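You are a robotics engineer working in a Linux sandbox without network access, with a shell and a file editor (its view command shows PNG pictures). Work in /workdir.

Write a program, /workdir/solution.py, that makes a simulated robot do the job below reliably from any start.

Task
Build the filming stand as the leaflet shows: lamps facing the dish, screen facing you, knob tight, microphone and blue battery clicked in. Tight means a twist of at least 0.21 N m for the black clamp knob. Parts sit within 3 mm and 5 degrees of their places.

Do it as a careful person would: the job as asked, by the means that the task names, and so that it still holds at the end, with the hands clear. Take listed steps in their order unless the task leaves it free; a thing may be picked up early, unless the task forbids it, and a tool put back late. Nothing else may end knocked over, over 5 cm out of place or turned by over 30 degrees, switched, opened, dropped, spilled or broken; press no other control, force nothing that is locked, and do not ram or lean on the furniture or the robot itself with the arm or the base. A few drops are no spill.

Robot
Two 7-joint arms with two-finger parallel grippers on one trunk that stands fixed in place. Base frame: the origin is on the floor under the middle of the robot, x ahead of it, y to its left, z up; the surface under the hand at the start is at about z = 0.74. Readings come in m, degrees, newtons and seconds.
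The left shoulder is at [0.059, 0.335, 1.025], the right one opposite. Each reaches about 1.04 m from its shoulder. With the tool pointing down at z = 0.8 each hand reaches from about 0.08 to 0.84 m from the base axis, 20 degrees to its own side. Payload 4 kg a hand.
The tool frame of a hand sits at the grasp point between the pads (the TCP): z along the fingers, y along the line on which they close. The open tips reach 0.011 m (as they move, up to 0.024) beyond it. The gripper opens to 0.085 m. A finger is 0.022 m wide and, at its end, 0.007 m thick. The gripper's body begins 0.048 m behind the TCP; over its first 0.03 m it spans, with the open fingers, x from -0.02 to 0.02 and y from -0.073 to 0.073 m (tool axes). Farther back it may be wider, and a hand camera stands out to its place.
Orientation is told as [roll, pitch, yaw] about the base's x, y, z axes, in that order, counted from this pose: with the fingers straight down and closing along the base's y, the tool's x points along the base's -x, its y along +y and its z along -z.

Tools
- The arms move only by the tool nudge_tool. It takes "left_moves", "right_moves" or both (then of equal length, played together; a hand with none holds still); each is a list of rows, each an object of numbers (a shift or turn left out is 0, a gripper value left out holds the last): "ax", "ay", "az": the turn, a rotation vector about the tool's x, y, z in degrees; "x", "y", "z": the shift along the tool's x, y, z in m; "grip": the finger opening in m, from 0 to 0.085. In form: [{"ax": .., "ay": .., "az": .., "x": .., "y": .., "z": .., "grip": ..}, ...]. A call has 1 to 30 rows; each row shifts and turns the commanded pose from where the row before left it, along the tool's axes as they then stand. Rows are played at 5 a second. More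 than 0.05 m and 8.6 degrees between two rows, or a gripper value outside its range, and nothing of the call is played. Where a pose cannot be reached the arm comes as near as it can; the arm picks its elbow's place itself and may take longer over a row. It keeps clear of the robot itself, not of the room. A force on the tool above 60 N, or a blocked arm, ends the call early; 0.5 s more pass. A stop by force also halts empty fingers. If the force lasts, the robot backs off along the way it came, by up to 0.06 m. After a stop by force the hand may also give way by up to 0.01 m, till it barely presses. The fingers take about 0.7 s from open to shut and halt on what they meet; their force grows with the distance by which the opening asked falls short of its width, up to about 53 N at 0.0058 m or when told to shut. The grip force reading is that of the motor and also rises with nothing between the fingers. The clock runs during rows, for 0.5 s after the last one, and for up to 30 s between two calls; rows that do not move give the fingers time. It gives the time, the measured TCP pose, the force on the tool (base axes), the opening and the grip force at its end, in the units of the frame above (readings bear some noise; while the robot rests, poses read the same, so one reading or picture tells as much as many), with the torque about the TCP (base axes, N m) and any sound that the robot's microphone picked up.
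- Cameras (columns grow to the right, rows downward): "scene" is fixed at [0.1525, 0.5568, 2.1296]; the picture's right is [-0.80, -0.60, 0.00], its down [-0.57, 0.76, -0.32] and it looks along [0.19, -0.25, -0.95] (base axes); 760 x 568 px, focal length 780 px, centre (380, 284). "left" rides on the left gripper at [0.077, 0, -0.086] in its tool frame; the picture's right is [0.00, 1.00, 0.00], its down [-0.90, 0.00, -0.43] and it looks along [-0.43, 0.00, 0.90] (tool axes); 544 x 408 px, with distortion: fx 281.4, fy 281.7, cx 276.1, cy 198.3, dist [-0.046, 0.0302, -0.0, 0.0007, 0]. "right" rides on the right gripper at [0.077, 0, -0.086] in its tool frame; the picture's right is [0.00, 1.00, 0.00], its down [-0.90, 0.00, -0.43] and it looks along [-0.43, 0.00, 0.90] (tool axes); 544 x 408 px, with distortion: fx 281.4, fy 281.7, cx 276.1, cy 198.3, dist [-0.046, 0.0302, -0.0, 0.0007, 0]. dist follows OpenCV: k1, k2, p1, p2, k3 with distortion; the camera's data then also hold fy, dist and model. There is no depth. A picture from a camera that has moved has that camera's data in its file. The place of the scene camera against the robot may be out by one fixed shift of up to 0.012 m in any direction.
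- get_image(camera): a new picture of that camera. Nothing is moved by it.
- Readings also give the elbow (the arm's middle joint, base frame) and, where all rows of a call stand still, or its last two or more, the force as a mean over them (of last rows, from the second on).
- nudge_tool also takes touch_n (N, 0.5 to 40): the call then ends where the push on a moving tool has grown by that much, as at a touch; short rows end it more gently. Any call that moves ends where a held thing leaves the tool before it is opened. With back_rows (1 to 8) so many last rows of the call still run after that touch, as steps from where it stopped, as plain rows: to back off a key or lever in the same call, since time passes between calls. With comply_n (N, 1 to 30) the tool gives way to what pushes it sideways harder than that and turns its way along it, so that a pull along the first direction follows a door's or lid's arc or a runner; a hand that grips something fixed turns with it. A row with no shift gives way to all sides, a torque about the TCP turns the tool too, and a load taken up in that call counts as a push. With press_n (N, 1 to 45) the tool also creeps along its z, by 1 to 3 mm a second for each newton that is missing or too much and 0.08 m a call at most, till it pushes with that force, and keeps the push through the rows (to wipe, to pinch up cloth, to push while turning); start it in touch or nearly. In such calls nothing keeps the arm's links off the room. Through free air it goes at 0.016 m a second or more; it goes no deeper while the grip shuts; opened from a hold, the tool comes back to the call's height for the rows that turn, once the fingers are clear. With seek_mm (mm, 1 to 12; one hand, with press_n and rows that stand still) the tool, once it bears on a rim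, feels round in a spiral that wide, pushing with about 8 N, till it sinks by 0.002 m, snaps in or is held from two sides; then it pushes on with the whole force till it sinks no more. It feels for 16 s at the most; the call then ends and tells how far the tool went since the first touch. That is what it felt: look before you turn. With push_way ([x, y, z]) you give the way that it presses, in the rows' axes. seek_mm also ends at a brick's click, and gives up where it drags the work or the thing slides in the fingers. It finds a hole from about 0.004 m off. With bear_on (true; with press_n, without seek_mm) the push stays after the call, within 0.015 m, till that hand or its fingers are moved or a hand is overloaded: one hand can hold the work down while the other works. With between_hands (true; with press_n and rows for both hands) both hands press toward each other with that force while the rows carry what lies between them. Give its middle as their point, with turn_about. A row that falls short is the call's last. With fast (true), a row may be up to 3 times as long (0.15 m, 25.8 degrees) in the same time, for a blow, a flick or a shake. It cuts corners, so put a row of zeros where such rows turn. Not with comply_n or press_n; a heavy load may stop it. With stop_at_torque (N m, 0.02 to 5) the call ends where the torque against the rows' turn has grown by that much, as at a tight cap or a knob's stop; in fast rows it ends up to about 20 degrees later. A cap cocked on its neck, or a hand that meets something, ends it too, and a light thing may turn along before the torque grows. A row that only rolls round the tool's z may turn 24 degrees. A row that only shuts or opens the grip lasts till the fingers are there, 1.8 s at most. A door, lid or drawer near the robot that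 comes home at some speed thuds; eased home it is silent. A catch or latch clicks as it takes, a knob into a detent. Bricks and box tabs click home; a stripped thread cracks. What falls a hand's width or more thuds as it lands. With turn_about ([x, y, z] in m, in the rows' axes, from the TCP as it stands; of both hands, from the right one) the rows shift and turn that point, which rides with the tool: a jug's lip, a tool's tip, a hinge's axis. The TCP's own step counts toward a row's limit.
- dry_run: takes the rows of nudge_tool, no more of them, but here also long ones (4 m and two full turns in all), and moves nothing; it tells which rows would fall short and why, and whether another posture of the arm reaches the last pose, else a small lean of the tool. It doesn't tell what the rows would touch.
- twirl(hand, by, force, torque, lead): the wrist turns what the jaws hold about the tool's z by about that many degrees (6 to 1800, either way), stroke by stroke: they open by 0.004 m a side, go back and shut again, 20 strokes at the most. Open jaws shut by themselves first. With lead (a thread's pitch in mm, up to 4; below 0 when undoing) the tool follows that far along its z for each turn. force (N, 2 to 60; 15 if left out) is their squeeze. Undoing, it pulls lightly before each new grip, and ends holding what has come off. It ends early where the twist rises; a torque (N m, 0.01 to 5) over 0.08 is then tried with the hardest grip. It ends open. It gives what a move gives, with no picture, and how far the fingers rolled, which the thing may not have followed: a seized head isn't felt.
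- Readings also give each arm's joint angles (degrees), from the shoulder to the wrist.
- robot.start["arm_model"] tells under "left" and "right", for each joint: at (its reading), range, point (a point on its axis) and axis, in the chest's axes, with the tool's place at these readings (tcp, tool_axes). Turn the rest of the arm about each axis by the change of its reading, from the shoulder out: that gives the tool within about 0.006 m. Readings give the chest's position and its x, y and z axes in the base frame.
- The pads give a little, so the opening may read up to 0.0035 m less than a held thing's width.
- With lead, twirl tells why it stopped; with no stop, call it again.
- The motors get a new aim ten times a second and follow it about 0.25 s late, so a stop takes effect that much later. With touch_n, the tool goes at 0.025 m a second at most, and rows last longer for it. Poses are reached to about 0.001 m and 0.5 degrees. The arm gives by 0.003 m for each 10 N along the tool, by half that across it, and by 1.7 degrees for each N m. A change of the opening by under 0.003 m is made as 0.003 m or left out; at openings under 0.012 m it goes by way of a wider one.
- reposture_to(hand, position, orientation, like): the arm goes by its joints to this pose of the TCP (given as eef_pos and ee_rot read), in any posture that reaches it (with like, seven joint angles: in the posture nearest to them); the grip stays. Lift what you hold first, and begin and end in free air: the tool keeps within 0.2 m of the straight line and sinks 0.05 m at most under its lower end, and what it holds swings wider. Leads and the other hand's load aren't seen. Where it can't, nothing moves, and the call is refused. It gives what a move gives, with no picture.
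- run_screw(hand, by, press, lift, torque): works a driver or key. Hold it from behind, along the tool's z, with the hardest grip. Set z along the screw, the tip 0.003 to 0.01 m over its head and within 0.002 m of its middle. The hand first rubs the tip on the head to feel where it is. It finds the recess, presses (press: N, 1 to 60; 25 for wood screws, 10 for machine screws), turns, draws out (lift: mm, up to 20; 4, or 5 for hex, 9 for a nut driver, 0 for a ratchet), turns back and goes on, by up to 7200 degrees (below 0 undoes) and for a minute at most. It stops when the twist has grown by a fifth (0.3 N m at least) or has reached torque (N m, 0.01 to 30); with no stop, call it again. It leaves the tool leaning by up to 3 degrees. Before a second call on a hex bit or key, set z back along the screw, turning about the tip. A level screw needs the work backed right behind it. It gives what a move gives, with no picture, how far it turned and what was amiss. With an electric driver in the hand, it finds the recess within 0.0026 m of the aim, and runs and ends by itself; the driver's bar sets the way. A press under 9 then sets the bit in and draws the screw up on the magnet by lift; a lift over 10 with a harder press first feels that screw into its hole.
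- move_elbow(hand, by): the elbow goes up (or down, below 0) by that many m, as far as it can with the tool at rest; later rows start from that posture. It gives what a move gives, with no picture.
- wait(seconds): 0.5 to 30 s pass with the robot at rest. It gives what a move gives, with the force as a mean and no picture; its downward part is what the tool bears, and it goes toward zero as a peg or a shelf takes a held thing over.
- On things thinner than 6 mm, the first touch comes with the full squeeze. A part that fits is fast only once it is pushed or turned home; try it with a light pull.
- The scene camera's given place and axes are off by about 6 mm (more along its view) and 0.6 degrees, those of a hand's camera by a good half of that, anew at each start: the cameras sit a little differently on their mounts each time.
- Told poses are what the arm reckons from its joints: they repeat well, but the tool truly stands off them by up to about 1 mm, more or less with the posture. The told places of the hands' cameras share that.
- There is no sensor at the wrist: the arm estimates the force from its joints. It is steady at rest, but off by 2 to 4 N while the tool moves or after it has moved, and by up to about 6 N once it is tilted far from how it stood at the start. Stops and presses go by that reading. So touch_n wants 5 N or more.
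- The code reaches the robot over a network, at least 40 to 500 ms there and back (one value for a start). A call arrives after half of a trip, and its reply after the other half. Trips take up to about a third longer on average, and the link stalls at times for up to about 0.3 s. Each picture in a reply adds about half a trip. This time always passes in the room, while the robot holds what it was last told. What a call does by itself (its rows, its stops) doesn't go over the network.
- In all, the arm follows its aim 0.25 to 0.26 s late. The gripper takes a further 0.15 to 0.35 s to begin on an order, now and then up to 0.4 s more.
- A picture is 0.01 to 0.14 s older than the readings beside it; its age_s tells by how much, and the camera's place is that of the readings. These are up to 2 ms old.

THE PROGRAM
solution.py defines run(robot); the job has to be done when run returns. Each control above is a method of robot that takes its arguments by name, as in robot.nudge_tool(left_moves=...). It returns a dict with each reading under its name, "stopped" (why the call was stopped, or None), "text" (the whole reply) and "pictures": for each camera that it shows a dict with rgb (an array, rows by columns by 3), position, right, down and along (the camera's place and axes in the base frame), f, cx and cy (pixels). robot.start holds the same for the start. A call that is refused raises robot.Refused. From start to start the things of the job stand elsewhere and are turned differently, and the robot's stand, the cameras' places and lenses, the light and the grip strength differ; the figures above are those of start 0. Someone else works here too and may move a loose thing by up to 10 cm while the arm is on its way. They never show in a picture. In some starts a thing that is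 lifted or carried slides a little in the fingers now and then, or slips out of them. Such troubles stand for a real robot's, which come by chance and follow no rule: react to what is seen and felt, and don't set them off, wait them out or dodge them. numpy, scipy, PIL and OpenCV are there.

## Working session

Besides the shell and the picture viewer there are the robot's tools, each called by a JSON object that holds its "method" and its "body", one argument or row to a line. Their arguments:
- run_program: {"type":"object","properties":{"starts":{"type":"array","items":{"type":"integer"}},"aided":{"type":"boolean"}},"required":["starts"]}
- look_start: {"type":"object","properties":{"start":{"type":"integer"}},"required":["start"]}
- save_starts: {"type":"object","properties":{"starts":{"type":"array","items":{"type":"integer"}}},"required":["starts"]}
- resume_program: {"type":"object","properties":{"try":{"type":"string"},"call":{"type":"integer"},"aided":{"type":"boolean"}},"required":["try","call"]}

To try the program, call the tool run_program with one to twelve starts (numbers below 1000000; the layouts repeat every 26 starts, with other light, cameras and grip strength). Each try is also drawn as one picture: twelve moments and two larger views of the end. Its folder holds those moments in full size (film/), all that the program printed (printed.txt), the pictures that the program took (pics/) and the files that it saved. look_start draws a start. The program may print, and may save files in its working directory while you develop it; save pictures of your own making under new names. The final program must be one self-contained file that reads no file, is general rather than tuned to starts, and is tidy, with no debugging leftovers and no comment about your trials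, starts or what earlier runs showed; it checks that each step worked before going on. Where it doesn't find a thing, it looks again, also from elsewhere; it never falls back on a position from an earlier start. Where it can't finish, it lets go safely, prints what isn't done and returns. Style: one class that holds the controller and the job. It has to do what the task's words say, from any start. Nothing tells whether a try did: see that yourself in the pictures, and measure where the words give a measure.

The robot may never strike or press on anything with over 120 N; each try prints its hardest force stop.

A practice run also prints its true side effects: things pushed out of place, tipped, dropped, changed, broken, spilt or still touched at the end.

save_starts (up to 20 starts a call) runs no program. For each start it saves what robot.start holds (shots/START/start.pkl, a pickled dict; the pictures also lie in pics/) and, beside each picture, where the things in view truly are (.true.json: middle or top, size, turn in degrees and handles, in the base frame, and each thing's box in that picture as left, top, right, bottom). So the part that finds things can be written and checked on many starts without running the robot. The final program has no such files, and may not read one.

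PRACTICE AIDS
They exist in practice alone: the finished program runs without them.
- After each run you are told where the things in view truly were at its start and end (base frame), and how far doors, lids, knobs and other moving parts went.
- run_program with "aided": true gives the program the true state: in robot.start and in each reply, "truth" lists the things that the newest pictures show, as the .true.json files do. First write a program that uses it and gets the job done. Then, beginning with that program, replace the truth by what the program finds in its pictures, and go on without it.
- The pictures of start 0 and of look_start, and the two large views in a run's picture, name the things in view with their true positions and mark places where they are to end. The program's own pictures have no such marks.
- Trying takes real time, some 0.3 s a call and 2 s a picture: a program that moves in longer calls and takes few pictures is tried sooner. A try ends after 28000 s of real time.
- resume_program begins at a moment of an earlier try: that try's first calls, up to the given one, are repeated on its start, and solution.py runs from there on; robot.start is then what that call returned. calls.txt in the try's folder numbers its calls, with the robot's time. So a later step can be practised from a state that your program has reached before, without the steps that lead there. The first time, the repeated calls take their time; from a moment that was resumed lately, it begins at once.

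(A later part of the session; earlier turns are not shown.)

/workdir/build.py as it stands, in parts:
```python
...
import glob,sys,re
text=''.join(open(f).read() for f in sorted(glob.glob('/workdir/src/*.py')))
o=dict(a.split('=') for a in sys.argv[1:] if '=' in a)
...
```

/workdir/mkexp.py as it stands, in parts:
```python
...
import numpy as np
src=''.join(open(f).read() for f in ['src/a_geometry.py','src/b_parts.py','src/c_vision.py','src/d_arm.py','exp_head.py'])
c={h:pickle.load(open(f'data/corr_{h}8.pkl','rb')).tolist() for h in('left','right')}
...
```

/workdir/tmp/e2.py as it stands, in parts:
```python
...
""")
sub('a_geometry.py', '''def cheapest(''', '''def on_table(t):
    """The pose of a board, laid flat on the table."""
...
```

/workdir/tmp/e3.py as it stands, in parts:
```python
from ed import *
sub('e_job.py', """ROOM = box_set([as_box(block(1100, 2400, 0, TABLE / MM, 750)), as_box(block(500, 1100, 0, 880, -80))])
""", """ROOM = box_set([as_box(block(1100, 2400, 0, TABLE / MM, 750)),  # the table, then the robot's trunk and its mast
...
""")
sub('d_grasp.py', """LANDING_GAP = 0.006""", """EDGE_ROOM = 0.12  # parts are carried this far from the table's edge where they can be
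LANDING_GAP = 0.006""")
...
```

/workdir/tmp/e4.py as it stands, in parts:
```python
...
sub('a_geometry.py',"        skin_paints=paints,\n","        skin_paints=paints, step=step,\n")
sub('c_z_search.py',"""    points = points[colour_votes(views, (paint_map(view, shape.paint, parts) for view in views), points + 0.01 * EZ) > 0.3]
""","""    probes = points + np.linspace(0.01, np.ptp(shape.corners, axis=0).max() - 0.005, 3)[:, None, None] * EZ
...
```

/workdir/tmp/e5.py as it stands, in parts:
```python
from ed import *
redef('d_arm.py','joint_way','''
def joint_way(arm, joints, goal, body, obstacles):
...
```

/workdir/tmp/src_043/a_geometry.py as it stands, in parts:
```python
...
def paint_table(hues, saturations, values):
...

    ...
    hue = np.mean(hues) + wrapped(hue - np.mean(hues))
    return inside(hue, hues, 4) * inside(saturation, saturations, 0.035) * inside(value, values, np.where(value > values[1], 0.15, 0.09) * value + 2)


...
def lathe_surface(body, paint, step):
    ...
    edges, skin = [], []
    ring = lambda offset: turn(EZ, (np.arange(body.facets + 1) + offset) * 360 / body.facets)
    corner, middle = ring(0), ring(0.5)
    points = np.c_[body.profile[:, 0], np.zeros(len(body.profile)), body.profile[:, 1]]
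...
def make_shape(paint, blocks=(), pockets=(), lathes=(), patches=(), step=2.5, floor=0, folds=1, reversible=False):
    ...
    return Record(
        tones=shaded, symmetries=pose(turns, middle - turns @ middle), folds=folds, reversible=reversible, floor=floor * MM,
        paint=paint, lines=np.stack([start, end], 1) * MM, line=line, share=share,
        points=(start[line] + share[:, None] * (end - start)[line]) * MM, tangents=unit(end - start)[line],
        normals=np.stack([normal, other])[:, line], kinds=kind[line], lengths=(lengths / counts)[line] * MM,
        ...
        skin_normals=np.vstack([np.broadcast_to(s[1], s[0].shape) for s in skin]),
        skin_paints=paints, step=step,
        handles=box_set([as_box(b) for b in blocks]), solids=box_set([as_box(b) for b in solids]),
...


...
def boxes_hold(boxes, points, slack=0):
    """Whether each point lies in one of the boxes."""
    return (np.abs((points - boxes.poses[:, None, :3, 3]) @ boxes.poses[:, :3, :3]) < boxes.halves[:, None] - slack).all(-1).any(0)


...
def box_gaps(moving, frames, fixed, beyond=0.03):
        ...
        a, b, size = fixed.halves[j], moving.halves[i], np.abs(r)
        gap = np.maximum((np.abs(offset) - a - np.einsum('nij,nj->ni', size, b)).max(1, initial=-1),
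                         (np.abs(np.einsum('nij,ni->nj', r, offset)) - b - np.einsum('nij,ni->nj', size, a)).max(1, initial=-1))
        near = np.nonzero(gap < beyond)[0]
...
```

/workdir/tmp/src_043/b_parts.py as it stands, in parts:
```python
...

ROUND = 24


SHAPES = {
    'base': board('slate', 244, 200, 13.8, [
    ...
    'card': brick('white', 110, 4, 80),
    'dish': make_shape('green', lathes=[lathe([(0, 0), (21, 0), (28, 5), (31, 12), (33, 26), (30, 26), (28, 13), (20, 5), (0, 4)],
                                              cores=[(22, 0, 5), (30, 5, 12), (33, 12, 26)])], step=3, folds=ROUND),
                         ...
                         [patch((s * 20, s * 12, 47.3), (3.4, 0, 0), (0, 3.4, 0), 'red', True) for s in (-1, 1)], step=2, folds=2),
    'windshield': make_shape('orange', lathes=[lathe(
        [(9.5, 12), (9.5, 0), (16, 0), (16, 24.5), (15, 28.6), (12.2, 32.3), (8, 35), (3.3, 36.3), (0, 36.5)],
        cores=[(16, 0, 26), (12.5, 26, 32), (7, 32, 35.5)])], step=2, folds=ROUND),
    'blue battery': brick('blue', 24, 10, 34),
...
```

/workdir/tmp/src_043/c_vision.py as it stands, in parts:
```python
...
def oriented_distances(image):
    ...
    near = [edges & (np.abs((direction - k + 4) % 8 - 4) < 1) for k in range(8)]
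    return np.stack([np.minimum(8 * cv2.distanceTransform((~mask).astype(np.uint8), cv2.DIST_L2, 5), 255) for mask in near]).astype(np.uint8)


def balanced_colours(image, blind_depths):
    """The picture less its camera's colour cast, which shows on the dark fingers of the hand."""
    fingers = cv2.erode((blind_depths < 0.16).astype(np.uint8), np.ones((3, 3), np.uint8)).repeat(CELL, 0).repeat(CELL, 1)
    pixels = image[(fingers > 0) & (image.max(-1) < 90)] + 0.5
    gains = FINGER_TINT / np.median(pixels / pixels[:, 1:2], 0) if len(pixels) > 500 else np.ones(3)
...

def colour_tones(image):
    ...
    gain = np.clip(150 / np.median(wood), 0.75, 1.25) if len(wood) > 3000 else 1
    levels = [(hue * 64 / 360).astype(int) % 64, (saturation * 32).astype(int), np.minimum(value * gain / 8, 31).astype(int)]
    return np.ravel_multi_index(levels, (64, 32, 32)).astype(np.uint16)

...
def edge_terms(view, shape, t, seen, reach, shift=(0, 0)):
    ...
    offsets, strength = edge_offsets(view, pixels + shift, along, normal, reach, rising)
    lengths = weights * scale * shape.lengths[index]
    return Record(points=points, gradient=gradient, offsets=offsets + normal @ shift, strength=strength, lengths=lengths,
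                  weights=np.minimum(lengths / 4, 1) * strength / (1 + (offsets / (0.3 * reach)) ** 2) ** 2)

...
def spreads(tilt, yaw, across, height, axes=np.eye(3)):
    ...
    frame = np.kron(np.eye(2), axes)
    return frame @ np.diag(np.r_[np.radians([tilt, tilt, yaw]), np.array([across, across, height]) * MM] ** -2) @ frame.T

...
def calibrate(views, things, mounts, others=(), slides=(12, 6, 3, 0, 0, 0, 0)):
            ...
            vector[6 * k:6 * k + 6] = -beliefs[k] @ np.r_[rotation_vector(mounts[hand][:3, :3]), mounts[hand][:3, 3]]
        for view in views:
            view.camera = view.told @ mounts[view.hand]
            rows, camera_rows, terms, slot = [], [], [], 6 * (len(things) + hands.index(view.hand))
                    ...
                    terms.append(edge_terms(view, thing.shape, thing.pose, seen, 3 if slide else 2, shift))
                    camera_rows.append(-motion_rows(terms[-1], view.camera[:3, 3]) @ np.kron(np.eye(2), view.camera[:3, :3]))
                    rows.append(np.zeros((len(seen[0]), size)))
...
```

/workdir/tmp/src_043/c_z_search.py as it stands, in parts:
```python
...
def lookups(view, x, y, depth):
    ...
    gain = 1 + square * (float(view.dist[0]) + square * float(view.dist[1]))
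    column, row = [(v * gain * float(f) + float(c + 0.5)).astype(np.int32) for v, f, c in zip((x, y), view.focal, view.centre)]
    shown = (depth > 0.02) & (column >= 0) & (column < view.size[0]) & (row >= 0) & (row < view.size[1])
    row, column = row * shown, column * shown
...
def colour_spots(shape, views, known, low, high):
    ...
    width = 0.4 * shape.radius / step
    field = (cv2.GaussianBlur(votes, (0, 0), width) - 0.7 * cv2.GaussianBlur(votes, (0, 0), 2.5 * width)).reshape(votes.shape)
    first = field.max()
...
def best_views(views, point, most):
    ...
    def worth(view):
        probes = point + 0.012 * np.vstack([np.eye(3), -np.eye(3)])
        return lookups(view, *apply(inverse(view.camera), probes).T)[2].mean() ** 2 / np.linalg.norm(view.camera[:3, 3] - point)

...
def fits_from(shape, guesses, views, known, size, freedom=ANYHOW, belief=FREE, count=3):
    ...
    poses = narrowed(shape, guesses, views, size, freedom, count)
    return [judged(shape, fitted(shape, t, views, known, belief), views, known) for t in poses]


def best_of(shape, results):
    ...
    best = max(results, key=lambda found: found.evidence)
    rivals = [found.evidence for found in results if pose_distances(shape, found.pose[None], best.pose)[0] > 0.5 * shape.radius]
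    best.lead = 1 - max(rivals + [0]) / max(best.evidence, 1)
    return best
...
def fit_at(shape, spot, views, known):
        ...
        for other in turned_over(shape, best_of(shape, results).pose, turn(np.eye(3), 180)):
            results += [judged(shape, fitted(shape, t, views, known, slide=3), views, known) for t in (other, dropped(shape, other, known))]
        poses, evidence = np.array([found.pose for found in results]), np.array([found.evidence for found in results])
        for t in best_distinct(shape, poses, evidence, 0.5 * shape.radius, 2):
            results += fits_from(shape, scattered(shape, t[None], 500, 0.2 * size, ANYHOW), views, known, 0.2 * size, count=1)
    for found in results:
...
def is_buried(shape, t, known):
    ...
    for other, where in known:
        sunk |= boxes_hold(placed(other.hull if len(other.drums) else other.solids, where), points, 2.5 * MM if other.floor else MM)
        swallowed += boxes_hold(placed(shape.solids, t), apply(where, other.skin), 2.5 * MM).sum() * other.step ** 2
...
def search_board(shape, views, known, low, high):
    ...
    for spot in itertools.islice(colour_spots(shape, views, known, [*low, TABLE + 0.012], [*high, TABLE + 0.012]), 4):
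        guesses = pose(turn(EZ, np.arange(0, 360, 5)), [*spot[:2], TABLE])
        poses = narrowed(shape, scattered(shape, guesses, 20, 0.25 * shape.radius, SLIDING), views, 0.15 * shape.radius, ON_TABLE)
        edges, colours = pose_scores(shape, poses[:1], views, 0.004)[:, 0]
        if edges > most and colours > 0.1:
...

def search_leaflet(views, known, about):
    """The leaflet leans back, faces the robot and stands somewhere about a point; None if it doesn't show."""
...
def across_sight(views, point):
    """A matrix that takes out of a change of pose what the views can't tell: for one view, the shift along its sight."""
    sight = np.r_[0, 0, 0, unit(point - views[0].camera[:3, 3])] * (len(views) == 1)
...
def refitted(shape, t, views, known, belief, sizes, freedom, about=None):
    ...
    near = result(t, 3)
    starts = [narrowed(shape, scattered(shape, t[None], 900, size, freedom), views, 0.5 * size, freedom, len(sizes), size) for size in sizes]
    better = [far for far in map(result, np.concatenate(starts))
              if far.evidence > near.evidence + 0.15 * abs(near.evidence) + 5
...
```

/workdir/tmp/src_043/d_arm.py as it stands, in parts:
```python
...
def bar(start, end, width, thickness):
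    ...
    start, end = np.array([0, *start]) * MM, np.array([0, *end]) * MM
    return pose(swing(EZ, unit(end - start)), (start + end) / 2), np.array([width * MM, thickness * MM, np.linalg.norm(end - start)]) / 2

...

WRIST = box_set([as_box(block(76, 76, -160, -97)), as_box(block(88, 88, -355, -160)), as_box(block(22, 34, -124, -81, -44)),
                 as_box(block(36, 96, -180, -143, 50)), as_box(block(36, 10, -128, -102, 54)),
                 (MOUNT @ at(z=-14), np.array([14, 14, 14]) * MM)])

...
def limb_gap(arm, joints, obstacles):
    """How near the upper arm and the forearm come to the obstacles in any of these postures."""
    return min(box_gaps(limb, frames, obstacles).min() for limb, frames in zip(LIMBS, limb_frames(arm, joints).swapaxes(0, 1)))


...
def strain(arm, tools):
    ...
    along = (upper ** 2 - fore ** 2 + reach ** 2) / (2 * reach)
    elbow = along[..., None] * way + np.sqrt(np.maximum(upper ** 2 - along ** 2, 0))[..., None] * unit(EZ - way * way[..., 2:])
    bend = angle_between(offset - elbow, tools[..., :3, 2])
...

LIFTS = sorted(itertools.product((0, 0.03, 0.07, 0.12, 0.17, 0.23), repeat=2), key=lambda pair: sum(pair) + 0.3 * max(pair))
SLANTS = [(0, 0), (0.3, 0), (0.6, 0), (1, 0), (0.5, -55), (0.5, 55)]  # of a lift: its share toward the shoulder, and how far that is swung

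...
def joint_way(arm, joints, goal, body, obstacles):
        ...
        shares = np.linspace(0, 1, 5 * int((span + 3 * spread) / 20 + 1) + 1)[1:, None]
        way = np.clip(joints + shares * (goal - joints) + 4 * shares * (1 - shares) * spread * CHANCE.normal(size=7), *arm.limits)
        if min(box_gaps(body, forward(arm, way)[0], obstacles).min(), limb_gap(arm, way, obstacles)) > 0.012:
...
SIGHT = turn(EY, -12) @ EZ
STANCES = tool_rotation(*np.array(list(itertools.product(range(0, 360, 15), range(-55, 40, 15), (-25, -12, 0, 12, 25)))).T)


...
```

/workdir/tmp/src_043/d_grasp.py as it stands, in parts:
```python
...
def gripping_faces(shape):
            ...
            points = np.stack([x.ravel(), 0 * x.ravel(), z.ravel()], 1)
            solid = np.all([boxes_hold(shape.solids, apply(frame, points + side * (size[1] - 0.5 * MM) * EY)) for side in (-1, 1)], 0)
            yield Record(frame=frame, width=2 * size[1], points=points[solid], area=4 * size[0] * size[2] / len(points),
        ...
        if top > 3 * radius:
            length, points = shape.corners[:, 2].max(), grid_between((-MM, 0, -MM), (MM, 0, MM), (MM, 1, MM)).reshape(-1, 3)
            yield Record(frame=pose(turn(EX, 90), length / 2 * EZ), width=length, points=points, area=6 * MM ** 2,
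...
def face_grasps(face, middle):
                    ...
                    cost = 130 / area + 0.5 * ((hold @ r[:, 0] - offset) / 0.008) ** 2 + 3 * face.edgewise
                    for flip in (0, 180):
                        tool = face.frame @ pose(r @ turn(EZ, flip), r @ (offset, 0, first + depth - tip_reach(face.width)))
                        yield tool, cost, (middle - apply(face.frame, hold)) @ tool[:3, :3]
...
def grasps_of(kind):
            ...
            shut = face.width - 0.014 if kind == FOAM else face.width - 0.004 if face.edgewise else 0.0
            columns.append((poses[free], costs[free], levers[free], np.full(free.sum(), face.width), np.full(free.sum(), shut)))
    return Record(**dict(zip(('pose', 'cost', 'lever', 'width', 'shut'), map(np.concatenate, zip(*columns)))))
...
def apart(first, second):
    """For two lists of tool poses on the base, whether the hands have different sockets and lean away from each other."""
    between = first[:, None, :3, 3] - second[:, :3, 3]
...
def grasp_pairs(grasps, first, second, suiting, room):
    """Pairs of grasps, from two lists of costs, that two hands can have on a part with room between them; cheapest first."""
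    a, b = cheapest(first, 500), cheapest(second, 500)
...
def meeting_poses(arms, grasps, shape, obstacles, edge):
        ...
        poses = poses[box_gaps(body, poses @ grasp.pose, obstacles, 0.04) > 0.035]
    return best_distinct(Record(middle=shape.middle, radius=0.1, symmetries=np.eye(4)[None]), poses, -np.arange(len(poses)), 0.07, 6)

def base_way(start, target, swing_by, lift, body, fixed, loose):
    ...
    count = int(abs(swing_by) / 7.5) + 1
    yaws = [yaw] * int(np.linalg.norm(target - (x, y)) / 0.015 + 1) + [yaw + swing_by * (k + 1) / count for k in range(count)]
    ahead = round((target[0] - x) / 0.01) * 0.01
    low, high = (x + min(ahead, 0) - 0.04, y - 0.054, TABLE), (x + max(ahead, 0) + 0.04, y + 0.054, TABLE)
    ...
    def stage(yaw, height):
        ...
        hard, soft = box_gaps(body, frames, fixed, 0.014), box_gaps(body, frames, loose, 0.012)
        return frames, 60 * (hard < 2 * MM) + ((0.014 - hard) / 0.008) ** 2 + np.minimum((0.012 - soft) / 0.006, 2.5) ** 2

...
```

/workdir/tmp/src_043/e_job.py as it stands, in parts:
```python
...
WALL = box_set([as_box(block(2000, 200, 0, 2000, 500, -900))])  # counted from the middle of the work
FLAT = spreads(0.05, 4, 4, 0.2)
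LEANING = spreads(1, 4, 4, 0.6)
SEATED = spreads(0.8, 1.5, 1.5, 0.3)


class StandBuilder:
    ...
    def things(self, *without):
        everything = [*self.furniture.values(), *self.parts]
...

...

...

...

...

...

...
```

```bash
cd /workdir && cat > tmp/tidy1.py <<'E'
from ed import *
def S(f,a,b): sub(f,a,b)
f='a_geometry.py'
S(f,"""    return inside(hue, hues, 4) * inside(saturation, saturations, 0.035) * inside(value, values, np.where(value > values[1], 0.15, 0.09) * value + 2)""",
"""    leeway = np.where(value > values[1], 0.15, 0.09) * value + 2
    return inside(hue, hues, 4) * inside(saturation, saturations, 0.035) * inside(value, values, leeway)""")
S(f,"""folds=folds, reversible=reversible, floor=floor * MM,
        paint=paint, lines=np.stack([start, end], 1) * MM, line=line, share=share,
""","""folds=folds, reversible=reversible,
""")
S(f,"skin_paints=paints, step=step,","skin_paints=paints, paint=paint, step=step, floor=floor * MM,")
S(f,"""    return (np.abs((points - boxes.poses[:, None, :3, 3]) @ boxes.poses[:, :3, :3]) < boxes.halves[:, None] - slack).all(-1).any(0)""",
"""    local = (points - boxes.poses[:, None, :3, 3]) @ boxes.poses[:, :3, :3]
    return (np.abs(local) < boxes.halves[:, None] - slack).all(-1).any(0)""")
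S(f,"""        gap = np.maximum((np.abs(offset) - a - np.einsum('nij,nj->ni', size, b)).max(1, initial=-1),
                         (np.abs(np.einsum('nij,ni->nj', r, offset)) - b - np.einsum('nij,ni->nj', size, a)).max(1, initial=-1))""",
"""        along_fixed = np.abs(offset) - a - np.einsum('nij,nj->ni', size, b)
        along_moving = np.abs(np.einsum('nij,ni->nj', r, offset)) - b - np.einsum('nij,ni->nj', size, a)
        gap = np.maximum(along_fixed, along_moving).max(1, initial=-1)""")
S(f,"""    ring = lambda offset: turn(EZ, (np.arange(body.facets + 1) + offset) * 360 / body.facets)
    corner, middle = ring(0), ring(0.5)""",
"""    corner, middle = [turn(EZ, (np.arange(body.facets + 1) + offset) * 360 / body.facets) for offset in (0, 0.5)]""")

f='b_parts.py'
s=open('/workdir/src/'+f).read()
a=s.index("    'dish': make_shape"); b=s.index("    'windshield'")
s=s[:a]+"""    'dish': make_shape('green', step=3, folds=ROUND, lathes=[lathe(
        [(0, 0), (21, 0), (28, 5), (31, 12), (33, 26), (30, 26), (28, 13), (20, 5), (0, 4)],
        cores=[(22, 0, 5), (30, 5, 12), (33, 12, 26)])]),
    'monitor': make_shape('navy', [block(60, 9, 0, 115)], step=3, patches=[
        patch((0, -4.5, 68.6), (18, 0, 0), (0, 0, 18), 'lime', True),
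        patch((0, -4.5, 20), (5.3, 0, 0), (0, 0, 5.3), 'red', True)]),
    'power bank': brick('white', 56, 20, 85),
    'stalk': brick('steel', 14, 14, 90),
    'head': make_shape(
        'graphite', [block(56, 36, 0, 50)], step=2,
        pockets=[block(49.1, 5.1, 4.5, 51, 0, -12.65), block(41, 8, 7, 51, 0, -15), block(31.1, 13, 28, 51, 0, 5),
                 block(15, 15, -1, 20, 0, 3)],
        patches=[patch((0, -10.1, 28), (22, 0, 0), (0, 0, 20), 'cream')]),
    'diffuser': brick('white', 48, 4, 62),
    'yellow battery': brick('yellow', 30, 12, 40),
    'column': make_shape('steel', [block(20, 20, 0, 170)], step=3, folds=4, lathes=[lathe(
        [(4, 170), (4, 186), (0, 186)], cores=[(4, 170, 186)])]),
    'boom': make_shape(
        'red', [block(34, 77, 0, 32, 0, 54.5), block(21.7, 58.7, 16.5, 31.3, 0, -13.35),
                block(66, 49.6, 0, 31, 0, -67.5)],
        pockets=[block(57.7, 41.8, 16, 33, 0, -67.5), block(29.4, 29.4, -1, 33, 0, -67.5),
                 block(9.8, 9.8, -1, 33, 0, 32.5), block(20.6, 20.6, -1, 24, 0, 32.5),
                 block(6.9, 6.9, 16, 33, 0, 80.3)]),
    'knob': make_shape('charcoal', step=2, folds=ROUND, lathes=[lathe(
        [(0, 0), (9, 0), (9, 6), (15.3, 6), (15.3, 20), (4.25, 20), (4.25, 17)], cores=[(9, 0, 6), (15.3, 6, 20)])]),
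    'microphone': make_shape('black', step=2, folds=ROUND, lathes=[lathe(
        [(0, 0), (1.8, 0), (3, 2.8), (3, 14), (8.9, 14), (8.9, 40), (9, 56), (6.9, 59), (0, 60)],
        ['steel'] * 3 + ['black'] * 2 + ['steel'] * 3, cores=[(3, 0, 14), (9, 14, 59)])]),
    'camera': make_shape(
        'black', [block(56, 40, 12, 47)], step=2, folds=2, pockets=[block(24.8, 11, 28, 48)],
        lathes=[lathe([(0, 0), (12, 0), (12, 12)], cores=[(12, 0, 12)])],
        patches=[patch((s * 20, s * 12, 47.3), (3.4, 0, 0), (0, 3.4, 0), 'red', True) for s in (-1, 1)]),
"""+s[b:]
open('/workdir/src/'+f,'w').write(s)
S(f,"'windshield': make_shape('orange', lathes","'windshield': make_shape('orange', step=2, folds=ROUND, lathes")
S(f,"(7, 32, 35.5)])], step=2, folds=ROUND),","(7, 32, 35.5)])]),")
S(f,"ROUND = 24\n\n\n","ROUND = 24  # so many folds stand for a round shape\n")

f='c_vision.py'
S(f,"""    return np.stack([np.minimum(8 * cv2.distanceTransform((~mask).astype(np.uint8), cv2.DIST_L2, 5), 255) for mask in near]).astype(np.uint8)""",
"""    distances = np.stack([cv2.distanceTransform((~mask).astype(np.uint8), cv2.DIST_L2, 5) for mask in near])
    return np.minimum(8 * distances, 255).astype(np.uint8)""")
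S(f,"""np.ones((3, 3), np.uint8)).repeat(CELL, 0).repeat(CELL, 1)
    pixels = image[(fingers > 0) &""","""np.ones((3, 3), np.uint8))
    pixels = image[(fingers.repeat(CELL, 0).repeat(CELL, 1) > 0) &""")
S(f,"(saturation * 32).astype(int), np.minimum(value","(saturation * 32).astype(int),\n              np.minimum(value")
S(f,"""strength=strength, lengths=lengths,
                  weights=np.minimum(lengths / 4, 1) * strength / (1 + (offsets / (0.3 * reach)) ** 2) ** 2)""",
"""strength=strength,
                  lengths=lengths, weights=trust)""")
S(f,"""    lengths = weights * scale * shape.lengths[index]
""","""    lengths = weights * scale * shape.lengths[index]
    trust = np.minimum(lengths / 4, 1) * strength / (1 + (offsets / (0.3 * reach)) ** 2) ** 2
""")
S(f,"""    return frame @ np.diag(np.r_[np.radians([tilt, tilt, yaw]), np.array([across, across, height]) * MM] ** -2) @ frame.T""",
"""    sizes = np.r_[np.radians([tilt, tilt, yaw]), np.array([across, across, height]) * MM]
    return frame @ np.diag(sizes ** -2) @ frame.T""")
S(f,"""                    camera_rows.append(-motion_rows(terms[-1], view.camera[:3, 3]) @ np.kron(np.eye(2), view.camera[:3, :3]))""",
"""                    axes = np.kron(np.eye(2), view.camera[:3, :3])
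                    camera_rows.append(-motion_rows(terms[-1], view.camera[:3, 3]) @ axes)""")

f='c_z_search.py'
S(f,".astype(np.int32) for v, f, c in zip",".astype(np.int32)\n                   for v, f, c in zip")
S(f,"""    field = (cv2.GaussianBlur(votes, (0, 0), width) - 0.7 * cv2.GaussianBlur(votes, (0, 0), 2.5 * width)).reshape(votes.shape)""",
"""    narrow, wide = [cv2.GaussianBlur(votes, (0, 0), size).reshape(votes.shape) for size in (width, 2.5 * width)]
    field = narrow - 0.7 * wide""")
S(f,"""        return lookups(view, *apply(inverse(view.camera), probes).T)[2].mean() ** 2 / np.linalg.norm(view.camera[:3, 3] - point)""",
"""        shown = lookups(view, *apply(inverse(view.camera), probes).T)[2]
        return shown.mean() ** 2 / np.linalg.norm(view.camera[:3, 3] - point)""")
S(f,"for found in results if pose_distances(shape, found.pose[None], best","for found in results\n              if pose_distances(shape, found.pose[None], best")
S(f,"views, known) for t in (other, dropped","views, known)\n                        for t in (other, dropped")
S(f,"""            results += fits_from(shape, scattered(shape, t[None], 500, 0.2 * size, ANYHOW), views, known, 0.2 * size, count=1)""",
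"""            starts = scattered(shape, t[None], 500, 0.2 * size, ANYHOW)
            results += fits_from(shape, starts, views, known, 0.2 * size, count=1)""")
S(f,"""        sunk |= boxes_hold(placed(other.hull if len(other.drums) else other.solids, where), points, 2.5 * MM if other.floor else MM)""",
"""        body = placed(other.hull if len(other.drums) else other.solids, where)
        sunk |= boxes_hold(body, points, 2.5 * MM if other.floor else MM)""")
S(f,"""        guesses = pose(turn(EZ, np.arange(0, 360, 5)), [*spot[:2], TABLE])
        poses = narrowed(shape, scattered(shape, guesses, 20, 0.25 * shape.radius, SLIDING), views, 0.15 * shape.radius, ON_TABLE)""",
"""        guesses = pose(turn(EZ, np.arange(0, 360, 5)), [*spot[:2], TABLE])
        starts = scattered(shape, guesses, 20, 0.25 * shape.radius, SLIDING)
        poses = narrowed(shape, starts, views, 0.15 * shape.radius, ON_TABLE)""")
S(f,"def search_leaflet(views, known, about):","def search_leaflet(views, about):")
S(f,'''"""A matrix that takes out of a change of pose what the views can't tell: for one view, the shift along its sight."""''',
 '''"""A matrix that takes out of a change of pose what the views can't tell: for one view, a shift along it."""''')
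S(f,"freedom, len(sizes), size) for size in sizes]","freedom, len(sizes), size)\n              for size in sizes]")

f='d_arm.py'
S(f,"""    return pose(swing(EZ, unit(end - start)), (start + end) / 2), np.array([width * MM, thickness * MM, np.linalg.norm(end - start)]) / 2""",
"""    sizes = np.array([width * MM, thickness * MM, np.linalg.norm(end - start)])
    return pose(swing(EZ, unit(end - start)), (start + end) / 2), sizes / 2""")
S(f,"""-160)), as_box(block(22, 34, -124, -81, -44)),
                 as_box(block(36, 96, -180, -143, 50)), as_box(block(36, 10, -128, -102, 54)),
                 (MOUNT""","""-160)),
                 as_box(block(22, 34, -124, -81, -44)), as_box(block(36, 96, -180, -143, 50)),
                 as_box(block(36, 10, -128, -102, 54)), (MOUNT""")
S(f,"obstacles).min() for limb, frames","obstacles).min()\n               for limb, frames")
S(f,"""    elbow = along[..., None] * way + np.sqrt(np.maximum(upper ** 2 - along ** 2, 0))[..., None] * unit(EZ - way * way[..., 2:])""",
"""    across = np.sqrt(np.maximum(upper ** 2 - along ** 2, 0))
    elbow = along[..., None] * way + across[..., None] * unit(EZ - way * way[..., 2:])""")
S(f,"repeat=2), key=lambda pair","repeat=2),\n               key=lambda pair")
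S(f,"""SLANTS = [(0, 0), (0.3, 0), (0.6, 0), (1, 0), (0.5, -55), (0.5, 55)]  # of a lift: its share toward the shoulder, and how far that is swung""",
"""# A lift may slant: its share toward the shoulder, and how far that is swung aside.
SLANTS = [(0, 0), (0.3, 0), (0.6, 0), (1, 0), (0.5, -55), (0.5, 55)]""")
S(f,"""        way = np.clip(joints + shares * (goal - joints) + 4 * shares * (1 - shares) * spread * CHANCE.normal(size=7), *arm.limits)""",
"""        detour = 4 * shares * (1 - shares) * spread * CHANCE.normal(size=7)
        way = np.clip(joints + shares * (goal - joints) + detour, *arm.limits)""")
S(f,"""STANCES = tool_rotation(*np.array(list(itertools.product(range(0, 360, 15), range(-55, 40, 15), (-25, -12, 0, 12, 25)))).T)""",
"""STANCES = tool_rotation(*np.array(list(itertools.product(
    range(0, 360, 15), range(-55, 40, 15), (-25, -12, 0, 12, 25)))).T)""")

f='d_grasp.py'
S(f,"""            solid = np.all([boxes_hold(shape.solids, apply(frame, points + side * (size[1] - 0.5 * MM) * EY)) for side in (-1, 1)], 0)""",
"""            sides = [apply(frame, points + side * (size[1] - 0.5 * MM) * EY) for side in (-1, 1)]
            solid = np.all([boxes_hold(shape.solids, side) for side in sides], 0)""")
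S(f,"""            length, points = shape.corners[:, 2].max(), grid_between""","""            length = shape.corners[:, 2].max()
            points = grid_between""")
S(f,"""                    for flip in (0, 180):
                        tool = face.frame @ pose(r @ turn(EZ, flip), r @ (offset, 0, first + depth - tip_reach(face.width)))""",
"""                    centre = r @ (offset, 0, first + depth - tip_reach(face.width))
                    for flip in (0, 180):
                        tool = face.frame @ pose(r @ turn(EZ, flip), centre)""")
S(f,"""            columns.append((poses[free], costs[free], levers[free], np.full(free.sum(), face.width), np.full(free.sum(), shut)))""",
"""            each = np.ones(free.sum())
            columns.append((poses[free], costs[free], levers[free], face.width * each, shut * each))""")
S(f,'''"""For two lists of tool poses on the base, whether the hands have different sockets and lean away from each other."""''',
 '''"""For two lists of tool poses on the base, whether the hands have different sockets and lean apart."""''')
S(f,'''"""Pairs of grasps, from two lists of costs, that two hands can have on a part with room between them; cheapest first."""''',
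 '''"""Pairs of grasps, from two lists of costs, that leave room between two hands on a part; cheapest first."""''')
S(f,"""    return best_distinct(Record(middle=shape.middle, radius=0.1, symmetries=np.eye(4)[None]), poses, -np.arange(len(poses)), 0.07, 6)""",
"""    with_hands = Record(middle=shape.middle, radius=0.1, symmetries=np.eye(4)[None])
    return best_distinct(with_hands, poses, -np.arange(len(poses)), 0.07, 6)""")
S(f,"""    yaws = [yaw] * int(np.linalg.norm(target - (x, y)) / 0.015 + 1) + [yaw + swing_by""","""    yaws = [yaw] * int(np.linalg.norm(target - (x, y)) / 0.015 + 1)
    yaws += [yaw + swing_by""")
S(f,"""        return frames, 60 * (hard < 2 * MM) + ((0.014 - hard) / 0.008) ** 2 + np.minimum((0.012 - soft) / 0.006, 2.5) ** 2""",
"""        tightness = ((0.014 - hard) / 0.008) ** 2 + np.minimum((0.012 - soft) / 0.006, 2.5) ** 2
        return frames, 60 * (hard < 2 * MM) + tightness""")
E
cat > tmp/tidy2.py <<'E'
from ed import *
f='e_job.py'
def S(a,b): sub(f,a,b)
def B(head,tail,n):
    "break between head and tail, indent n"
    sub(f,head+' '+tail,head+'\n'+' '*n+tail)
B("[thing for thing in everything","if thing.pose",16)
S("""        self.parts.append(Record(kind=kind, shape=SHAPES[kind], pose=t, doubtful=t is None, grasp=None, jammed=False, keyed=False))""",
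"""        self.parts.append(Record(kind=kind, shape=SHAPES[kind], pose=t, doubtful=t is None,
                                 grasp=None, jammed=False, keyed=False))""")
S("""                stopped = self.call('nudge_tool', **{f'{hand}_moves': rows[hand][first:first + 30] for hand in rows}, **options)['stopped']""",
"""                moves = {f'{hand}_moves': rows[hand][first:first + 30] for hand in rows}
                stopped = self.call('nudge_tool', **moves, **options)['stopped']""")
S("""            stopped = self.play(hand, rows + rows_along(self.tools[hand], straight_way(self.tools[hand], goal, step, 6)) + [{}])""",
"""            way = straight_way(self.tools[hand], goal, step, 6)
            stopped = self.play(hand, rows + rows_along(self.tools[hand], way) + [{}])""")
B("goal, *task, margin)","for margin in margins",18)
B("orientation=angles.tolist(),","like=joints",22)
S("""        return make_view(picture, hand, self.tools[hand], joined([fingers, self.arm_boxes(OTHER[hand])]), self.corrections[hand])""",
"""        blinds = joined([fingers, self.arm_boxes(OTHER[hand])])
        return make_view(picture, hand, self.tools[hand], blinds, self.corrections[hand])""")
S("taken roughly along one of the sights; empty if there is no way to take one.","taken roughly along one of the sights; empty if none can be had.")
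S("""        ways = turn(EZ, CHANCE.uniform(-20, 20) + (np.arange(count) - (count - 1) / 2) * 270 / count) @ turn(EY, -slant) @ -EZ""",
"""        yaws = CHANCE.uniform(-20, 20) + (np.arange(count) - (count - 1) / 2) * 270 / count
        ways = turn(EZ, yaws) @ turn(EY, -slant) @ -EZ""")
S("""                    views += self.look_at(hand, tray.pose[:3, 3] + 0.02 * EX + side * 0.14 * turn(EZ, yaw) @ EX, 0.35, yaw=yaw)""",
"""                    target = tray.pose[:3, 3] + 0.02 * EX + side * 0.14 * turn(EZ, yaw) @ EX
                    views += self.look_at(hand, target, 0.35, yaw=yaw)""")
S("search_leaflet(views, self.known(), middle","search_leaflet(views, middle")
S("search_leaflet(views, self.known(leaflet), leaflet","search_leaflet(views, leaflet")
S("""        expected = [(kind, self.furniture[tray].pose @ place) for kind, tray, place in HOLDERS]
        self.unseen = joined([box_set([as_box(block(900, 2000, 0, 865, 700))])] + [placed(SHAPES[kind].hull, t) for kind, t in expected])""",
"""        tall = [placed(SHAPES[kind].hull, self.furniture[tray].pose @ place) for kind, tray, place in HOLDERS]
        self.unseen = joined([box_set([as_box(block(900, 2000, 0, 865, 700))]), *tall])""")
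S("""        calibrate(views, [self.furniture[name] for name in ('base', 'grey tray', 'beige tray')], self.corrections, self.known()[3:])""",
"""        calibrate(views, [self.furniture[name] for name in ('base', *TRAYS)], self.corrections, self.known()[3:])""")
S("""            found = best_of(shape, fits_from(shape, guesses, near, self.known(), MM, ON_TABLE, spreads(0.02, 3, 2, 0.02)))
            self.add_part(kind, found.pose if is_plausible(found) and pose_distances(shape, found.pose[None], t)[0] < 2.1 * shape.radius else None)""",
"""            found = best_of(shape, fits_from(shape, guesses, near, self.known(), MM, ON_TABLE, IN_HOLDER))
            there = is_plausible(found) and pose_distances(shape, found.pose[None], t)[0] < 2.1 * shape.radius
            self.add_part(kind, found.pose if there else None)""")
S("""FLAT = spreads(0.05, 4, 4, 0.2)
LEANING = spreads(1, 4, 4, 0.6)
SEATED = spreads(0.8, 1.5, 1.5, 0.3)
""","""IN_HOLDER = spreads(0.02, 3, 2, 0.02)

# How surely a pose is known, and along which axes it is searched anew.
FLAT = spreads(0.05, 4, 4, 0.2), ON_TABLE
LEANING = spreads(1, 4, 4, 0.6), np.diag([0.2, 0.2, 1, 1, 1, 0])
SEATED = spreads(0.8, 1.5, 1.5, 0.3), np.diag([0.2, 0.2, 0.3, 1, 1, 0])
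HEAVY = spreads(0.02, 1, 2, 0.02), ON_TABLE
""")
S("belief, freedom = (spreads(0.02, 1, 2, 0.02), ON_TABLE) if name == 'base' else (SEATED, np.diag([0.2, 0.2, 0.3, 1, 1, 0]))","belief, freedom = HEAVY if name == 'base' else SEATED")
S("belief, freedom = (FLAT, ON_TABLE) if lean_of(part.shape, part.pose) < 0.5 else (LEANING, np.diag([0.2, 0.2, 1, 1, 1, 0]))","belief, freedom = FLAT if lean_of(part.shape, part.pose) < 0.5 else LEANING")
S("""        found = search(part.shape, views, self.known(part), [*low, heights[0]], [*high, heights[1]], 1 if good_enough is is_certain else 2)""",
"""        effort = 1 if good_enough is is_certain else 2
        found = search(part.shape, views, self.known(part), [*low, heights[0]], [*high, heights[1]], effort)""")
S("""            found = fit_at(part.shape, middle, views, self.known(part))
            again = judged(part.shape, fitted(part.shape, part.pose, views, self.known(part)), views, self.known(part))
            found = max((found, laid_flat(part.shape, again, views, self.known(part))), key=lambda result: result.evidence)
            good = is_plausible(found) and found.edges > 0.42 and not is_buried(part.shape, found.pose, self.known(part))""",
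"""            others = self.known(part)
            found = fit_at(part.shape, middle, views, others)
            again = judged(part.shape, fitted(part.shape, part.pose, views, others), views, others)
            found = max((found, laid_flat(part.shape, again, views, others)), key=lambda result: result.evidence)
            good = is_plausible(found) and found.edges > 0.42 and not is_buried(part.shape, found.pose, others)""")
S("""        axes, pads = tool[:3, :3], apply(tool, 0.01 * EZ)
        freedom = np.diag([0.0, 1, 0, 1, 0, 1]) @ np.kron(np.eye(2), axes.T) @ across_sight(views, apply(part.pose, part.shape.middle))""",
"""        axes, pads, middle = tool[:3, :3], apply(tool, 0.01 * EZ), apply(part.pose, part.shape.middle)
        freedom = np.diag([0.0, 1, 0, 1, 0, 1]) @ np.kron(np.eye(2), axes.T) @ across_sight(views, middle)""")
S("""        found = refitted(part.shape, part.pose, views, self.known(part), belief, [0.007] if alone else [0.003, 0.007, 0.014], freedom, pads)""",
"""        sizes = [0.007] if alone else [0.003, 0.007, 0.014]
        found = refitted(part.shape, part.pose, views, self.known(part), belief, sizes, freedom, pads)""")
S("""            if found.due > 800 and found.moved > 0.002 and found.edges > judged(tray.shape, tray.pose, views, others).edges + 0.2:""",
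"""            before = judged(tray.shape, tray.pose, views, others)
            if found.due > 800 and found.moved > 0.002 and found.edges > before.edges + 0.2:""")
S("""        for t in (on_table(was), best_of(base.shape, fits_from(base.shape, guesses, views, others, 0.015, ON_TABLE, STANDING)).pose):""",
"""        nearby = best_of(base.shape, fits_from(base.shape, guesses, views, others, 0.015, ON_TABLE, STANDING))
        for t in (on_table(was), nearby.pose):""")
S("""            askew = refitted(base.shape, flat.pose, views, self.known(base), FREE, [0.006], np.diag([1, 1, 0.2, 0.3, 0.3, 0.7]))""",
"""            tipping = np.diag([1, 1, 0.2, 0.3, 0.3, 0.7])
            askew = refitted(base.shape, flat.pose, views, self.known(base), FREE, [0.006], tipping)""")
S("An arm's joints after it has come down on each tool pose in turn, with the part from the first on; or None.","An arm's joints after coming down on each tool pose in turn, with the part from the first on; or None.")
B("joints, *task) is not None","for joints in",19)
S("Whether the giver can take a part from the first pose to the second, and the other hand from there to the third.","Whether the giver can take a part from the first pose to the second, and the other hand on to the third.")
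S("""        taker, arm = OTHER[giver], self.arms[giver]
        joints = self.joints_after(giver, self.rest_joints(giver), part, first, [start @ first.pose, meeting @ first.pose], obstacles)
        track = None if joints is None else followed(arm, joints, (meeting @ first.pose)[None])
        if track is None:
            return False
        holding = [arm_boxes(arm, track[0], meeting @ first.pose, first.width), placed(part.shape.hull, meeting)]
        route = self.route_from_rest(taker, meeting @ second.pose @ STEP_BACK, hand_boxes(OPEN), joined([obstacles, *holding]), 0.023)
        track = route and followed(self.arms[taker], route.joints, (meeting @ second.pose)[None])
        return track is not None and self.joints_after(taker, track[0], part, second, [goal @ second.pose], obstacles, True) is not None""",
"""        taker, arm, giving, taking = OTHER[giver], self.arms[giver], meeting @ first.pose, meeting @ second.pose
        joints = self.joints_after(giver, self.rest_joints(giver), part, first, [start @ first.pose, giving], obstacles)
        track = None if joints is None else followed(arm, joints, giving[None])
        if track is None:
            return False
        about = joined([obstacles, arm_boxes(arm, track[0], giving, first.width), placed(part.shape.hull, meeting)])
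        route = self.route_from_rest(taker, taking @ STEP_BACK, hand_boxes(OPEN), about, 0.023)
        track = route and followed(self.arms[taker], route.joints, taking[None])
        if track is None:
            return False
        return self.joints_after(taker, track[0], part, second, [goal @ second.pose], obstacles, True) is not None""")
S("""            starts = nearest_alike(part.shape, part.pose, pose(np.stack([np.cross(level, part.pose[:3, 2]), level, part.pose[:3, 2]], 1))) @ part.shape.symmetries""",
"""            axes = np.stack([np.cross(level, part.pose[:3, 2]), level, part.pose[:3, 2]], 1)
            starts = nearest_alike(part.shape, part.pose, pose(axes)) @ part.shape.symmetries""")
S("""            picks.costs[hand] += grasps.cost[:, None] + 0.4 * (angle_of(inverse(self.tools[hand]) @ picks.tools) / 180) ** 2""",
"""            turns = angle_of(inverse(self.tools[hand]) @ picks.tools)
            picks.costs[hand] += grasps.cost[:, None] + 0.4 * (turns / 180) ** 2""")
S("""            pairs += [(cost, giver, a, b) for cost, a, b in itertools.islice(grasp_pairs(grasps, *costs, opposed, 0.004), 10)]""",
"""            best = itertools.islice(grasp_pairs(grasps, *costs, opposed, 0.004), 10)
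            pairs += [(cost, giver, a, b) for cost, a, b in best]""")
S("""            for meeting in meeting_poses(self.arms, {giver: first, taker: second}, part.shape, obstacles, self.edge)[:4]:""",
"""            meetings = meeting_poses(self.arms, {giver: first, taker: second}, part.shape, obstacles, self.edge)
            for meeting in meetings[:4]:""")
B("start=starts[s], goal=goals[p],","second=second, meeting",34)
S("""                 + 3 * np.linalg.norm(middles - part.pose[:3, 3], axis=1) + 8 *""","""                 + 3 * np.linalg.norm(middles - part.pose[:3, 3], axis=1)
                 + 8 *""")
S("""            return self.put_down(hand, shifted(part.pose, apply(goals[0], part.shape.middle) - apply(part.pose, part.shape.middle)))""",
"""            shift = apply(goals[0], part.shape.middle) - apply(part.pose, part.shape.middle)
            return self.put_down(hand, shifted(part.pose, shift))""")
B("for part, gap in zip(loose, gaps)","if gap.min()",20)
S("""        options = grasp_options(self.arms, base.shape, grasps, way[[*range(0, len(way), 3), -1]], *self.scenery(base, *blocking), 45, 25)""",
"""        stations = way[[*range(0, len(way), 3), -1]]
        options = grasp_options(self.arms, base.shape, grasps, stations, *self.scenery(base, *blocking), 45, 25)""")
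S("""            route = self.route_from_rest(hand, above, hand_boxes(OPEN), joined([scenery, *[boxes[0] for boxes in arms]]), 0.025)""",
"""            obstacles = joined([scenery, *[boxes[0] for boxes in arms]])
            route = self.route_from_rest(hand, above, hand_boxes(OPEN), obstacles, 0.025)""")
S("Moves both hands along the base's way; sets it down early if they are stopped or one doesn't take its share.","Moves both hands along the base's way; sets it down early if they are stopped or one bears no weight.")
S("""            return self.play_together({hand: rows_along(tool, moves @ tool) + [{}] for hand, tool in self.tools.items()})""",
"""            rows = {hand: rows_along(tool, moves @ tool) + [{}] for hand, tool in self.tools.items()}
            return self.play_together(rows)""")
B("there = [part for part in parts","if part.pose is not None",17)
S("""            near = [other for other in self.parts if other is not part and other.pose is not None and self.is_loose(other)]
            near.sort(key=lambda other: box_gaps(other.shape.hull, other.pose, placed(part.shape.hull, part.pose), 0.1)[0])""",
"""            hull = placed(part.shape.hull, part.pose)
            near = sorted(filter(self.is_loose, self.things(part, *self.furniture.values())),
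                          key=lambda other: box_gaps(other.shape.hull, other.pose, hull, 0.1)[0])""")
S("""                if planner(part, without=[other]) or self.plan_transfer(part, *self.spare_places(part), without=[other]):""",
"""                if (planner(part, without=[other])
                        or self.plan_transfer(part, *self.spare_places(part), without=[other])):""")
S("""        best, least = above, np.inf
""","""        screens = joined([placed(part.shape.hull, inverse(part.grasp.pose)), finger_boxes(part.grasp.width)])
        best, least = above, np.inf
""")
S("""            screens = placed(joined([placed(part.shape.hull, inverse(part.grasp.pose)), finger_boxes(part.grasp.width)]), tool)
            cost = boxes_hide(screens, apply(tool, MOUNT[:3, 3]), mouth).mean() + 6 * (shift + lift)
            if cost < least and box_gaps(body, tool, obstacles)[0] > 0.012 and strain(self.arms[hand], tool) < strain(self.arms[hand], above) + 1:""",
"""            cost = boxes_hide(placed(screens, tool), apply(tool, MOUNT[:3, 3]), mouth).mean() + 6 * (shift + lift)
            easy = strain(self.arms[hand], tool) < strain(self.arms[hand], above) + 1
            if cost < least and easy and box_gaps(body, tool, obstacles)[0] > 0.012:""")
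S("A list with the other hand's view of the held part, shifted so that it shows the host where that is thought to be.","A list with the other hand's view of the held part, shifted to show the host where it is thought to be.")
S("""        for view in views:
            found = refitted(host.shape, host.pose, [view], self.known(host), spreads(0.05, 0.05, 1.5, 0.5), [0.002], SLIDING)""",
"""        belief = spreads(0.05, 0.05, 1.5, 0.5)
        for view in views:
            found = refitted(host.shape, host.pose, [view], self.known(host), belief, [0.002], SLIDING)""")
S("Looks at the host and at the held part, with one camera or both; tells whether the part sits as it was thought.","Looks at the host and the held part, with one camera or both; tells whether the part sits as thought.")
S("Goes down to the lowest height over `tool`, feeling round for the hole if need be; tells whether the part is in.","Goes down to the lowest height over `tool`, feeling for the hole if need be; tells whether it is in.")
S("Pushes on the part's top with shut fingertips; returns the hand and the part's height over its seat as felt.","Pushes on the part's top with shut fingertips; returns the hand and the height over the seat as felt.")
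S("""        tools = pose(r, top - r @ (tip_reach(0) * EZ) - 0.011 * np.sign(-r[:, 2, :1] * (pitch != 0)[:, None]) * r[:, :, 0])
        costs = (pitch / 12) ** 2 + crowding(np.zeros(len(tools)), shifted(tools, -(height + MM) * EZ), *self.scenery(part))
        costs = np.array([costs + strain(self.arms[hand], shifted(tools, 0.02 * EZ)) + 3 * np.linalg.norm(self.tools[hand][:3, 3] - top)
""","""        lower_edge = 0.011 * np.sign(-r[:, 2, :1] * (pitch != 0)[:, None]) * r[:, :, 0]
        tools = pose(r, top - r @ (tip_reach(0) * EZ) - lower_edge)
        deepest = shifted(tools, -(height + MM) * EZ)
        costs = (pitch / 12) ** 2 + crowding(np.zeros(len(tools)), deepest, *self.scenery(part))
        costs = np.array([costs + strain(self.arms[hand], shifted(tools, 0.02 * EZ))
                          + 3 * np.linalg.norm(self.tools[hand][:3, 3] - top)
""")
S("""            if self.route_from_rest(hand, above, hand_boxes(0), joined([*self.scenery(), self.resting_boxes(OTHER[hand])])):""",
"""            obstacles = joined([*self.scenery(), self.resting_boxes(OTHER[hand])])
            if self.route_from_rest(hand, above, hand_boxes(0), obstacles):""")
S("""views, MM).reshape(poses.shape[:2]) - 0.01 * angle_of(leans)""","""views, MM).reshape(poses.shape[:2])
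        scores -= 0.01 * angle_of(leans)""")
S("""        if self.opening(hand) < OPEN - 0.005 and box_gaps(hand_boxes(OPEN), self.tools[hand], self.obstacles(hand))[0] > 0.008:""",
"""        room = box_gaps(hand_boxes(OPEN), self.tools[hand], self.obstacles(hand))[0]
        if self.opening(hand) < OPEN - 0.005 and room > 0.008:""")
S("""        if step.kind not in ('dish', 'knob') and np.isfinite(height) and (height > 0.002 or step.clicks and not self.clicked):""",
"""        unfinished = height > 0.002 or step.clicks and not self.clicked
        if unfinished and np.isfinite(height) and step.kind not in ('dish', 'knob'):""")
E
cd tmp && python tidy1.py && python tidy2.py; cd ..; awk 'length>120 {print FILENAME":"FNR": "$0}' src/*.py; python build.py final; sed -n 1,60p tmp/sim.py
```

```text
src/c_z_search.py:404:     starts = [narrowed(shape, scattered(shape, t[None], 900, size, freedom), views, 0.5 * size, freedom, len(sizes), size)
2928 lines
"""kinematic dry run of the job from survey checkpoints: python tmp/sim.py run..."""
from dev import *
import traceback
def stub(shape,t,*a,**k): return Record(pose=t,edges=.7,colours=.8,due=900,evidence=500,moved=0,lead=1)
import dev;dev.refitted=stub
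class Dry(StandBuilder):
    def __init__(s,st): vars(s).update(vars(st));s.clicked=False;[setattr(p,'jammed',False) for p in s.parts];s.want=0;s.clock=0;s.notes=[];s.calls=0
    def call(s,control,**k):
        s.calls+=1;s.clicked=True;s.readings['stopped']=None;s.readings['heard']='click'
        if control=='twirl': s.readings['stopped']='torque asked';s.readings[k['hand']+'_width']=.047
        if control=='reposture_to':
            h=k['hand'];T=pose(tool_rotation(*k['orientation'][::-1]),k['position']);q=np.array(k['like'],float)
            for _ in range(20): q,_=joint_step(s.arms[h],q,T)
            s.readings[h+'_joint angles']=q;s.set_tool(h,T);s.notes.append('REPOSTURE');s.clock+=8
        if control=='move_elbow':
            h=k['hand'];q=s.joints(h);T=s.tools[h]
            for _ in range(30):
                q=q-np.array([0,0,np.clip(q[2],-3,3),0,0,0,0])
                for _ in range(2): q,_=joint_step(s.arms[h],q,T)
            s.readings[h+'_joint angles']=q;s.clock+=2
        for h in HANDS:
            rows=k.get(h+'_moves',[]);T=s.tools[h];q=s.joints(h);s.clock+=len(rows)*.2+.4
            for w in rows:
                T=T@pose(Rotation.from_rotvec(np.radians([w.get(a,0) for a in('ax','ay','az')])).as_matrix(),[w.get(a,0) for a in'xyz'])
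                for _ in range(5): q,e=joint_step(s.arms[h],q,T)
                if e>.004 or (q<s.arms[h].limits[0]).any() or (q>s.arms[h].limits[1]).any(): s.notes.append('SHORT'+h[0]+('e' if e>.004 else 'q%d'%np.argmax((q<s.arms[h].limits[0])|(q>s.arms[h].limits[1])))+':'+next(fr.name for fr in traceback.extract_stack()[::-1] if fr.name not in ('call','play','play_together','travel')))
                if 'grip' in w: s.readings[h+'_width']=max(w['grip'],s.want);s.readings[h+'_grasp_force']=40*(s.want>0)
            s.readings[h+'_joint angles']=q;s.set_tool(h,T)
        return s.readings
    def shut_on(s,hand,kind,grasp):
        s.want=grasp.width;super().shut_on(hand,kind,grasp);s.want=0
    def carry_base(s,plan):
        s.notes.append('to '+show(plan.way[-1]));super().carry_base(plan)
    def look(s,hand): return Record(camera=s.tools[hand]@MOUNT)
    def look_across(s,hand,step):
        v=super().look_across(hand,step);m=apply(s.seat_of(step),step.depth*EZ)
        s.notes.append('x%d'%angle_between(v[0].camera[:3,3]-m,(s.tools[hand]@MOUNT)[:3,3]-m) if v else 'NOVIEW');return v
    def see_seated(s,hand,part,step):
        part.pose=nearest_alike(part.shape,s.seat_of(step),part.pose);part.doubtful=False;return 0
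    def find_base_again(s): s.built['base'].doubtful=False
    def find_again(s,part):
        if part.pose is None: raise RuntimeError('missing')
        part.doubtful=False
    def put_down(s,hand,goal):
        part=s.held[hand];s.travel(hand,cleared(s.body(hand),goal@part.grasp.pose,joined(s.scenery(part))));s.shift_to(hand,goal@part.grasp.pose);s.let_go(hand);s.rise(hand,.05);s.notes.append('aside '+part.kind)
    def fetch(s,part,plan):
        g=plan.second or plan.grasp;tilt=lambda t:int(angle_between(t[:3,2],-EZ))
        s.notes.append(f"{plan.hand[0]}{'>' if plan.second else ''}{plan.cost:.0f}{' EDGE' if g.shut else ''}");return super().fetch(part,plan)
    def check_stand(s): pass
    def finish_part(s,part,step,height):
        if step.kind=='blue battery' and not part.keyed:
            part.pose, part.keyed, part.jammed = s.seat_of(step) @ pose(turn(EX, 180), 2 * part.shape.middle), True, True;raise RuntimeError('flip')
        super().finish_part(part,step,height)
    def persist(s,name,action,kind=None):
        t=time.time();s.notes=[]
        try: super().persist(name,action,kind)
        finally: s.out.append(f"{''.join(w[:3] for w in name.split())}[{'%ds '%(time.time()-t) if time.time()-t>15 else ''}{' '.join(dict.fromkeys(s.notes))}]")
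if __name__=='__main__':
  for r in sys.argv[1:]:
    b=Dry(state(r));b.find_everything=lambda:None;b.out=[];print('==',r)
```

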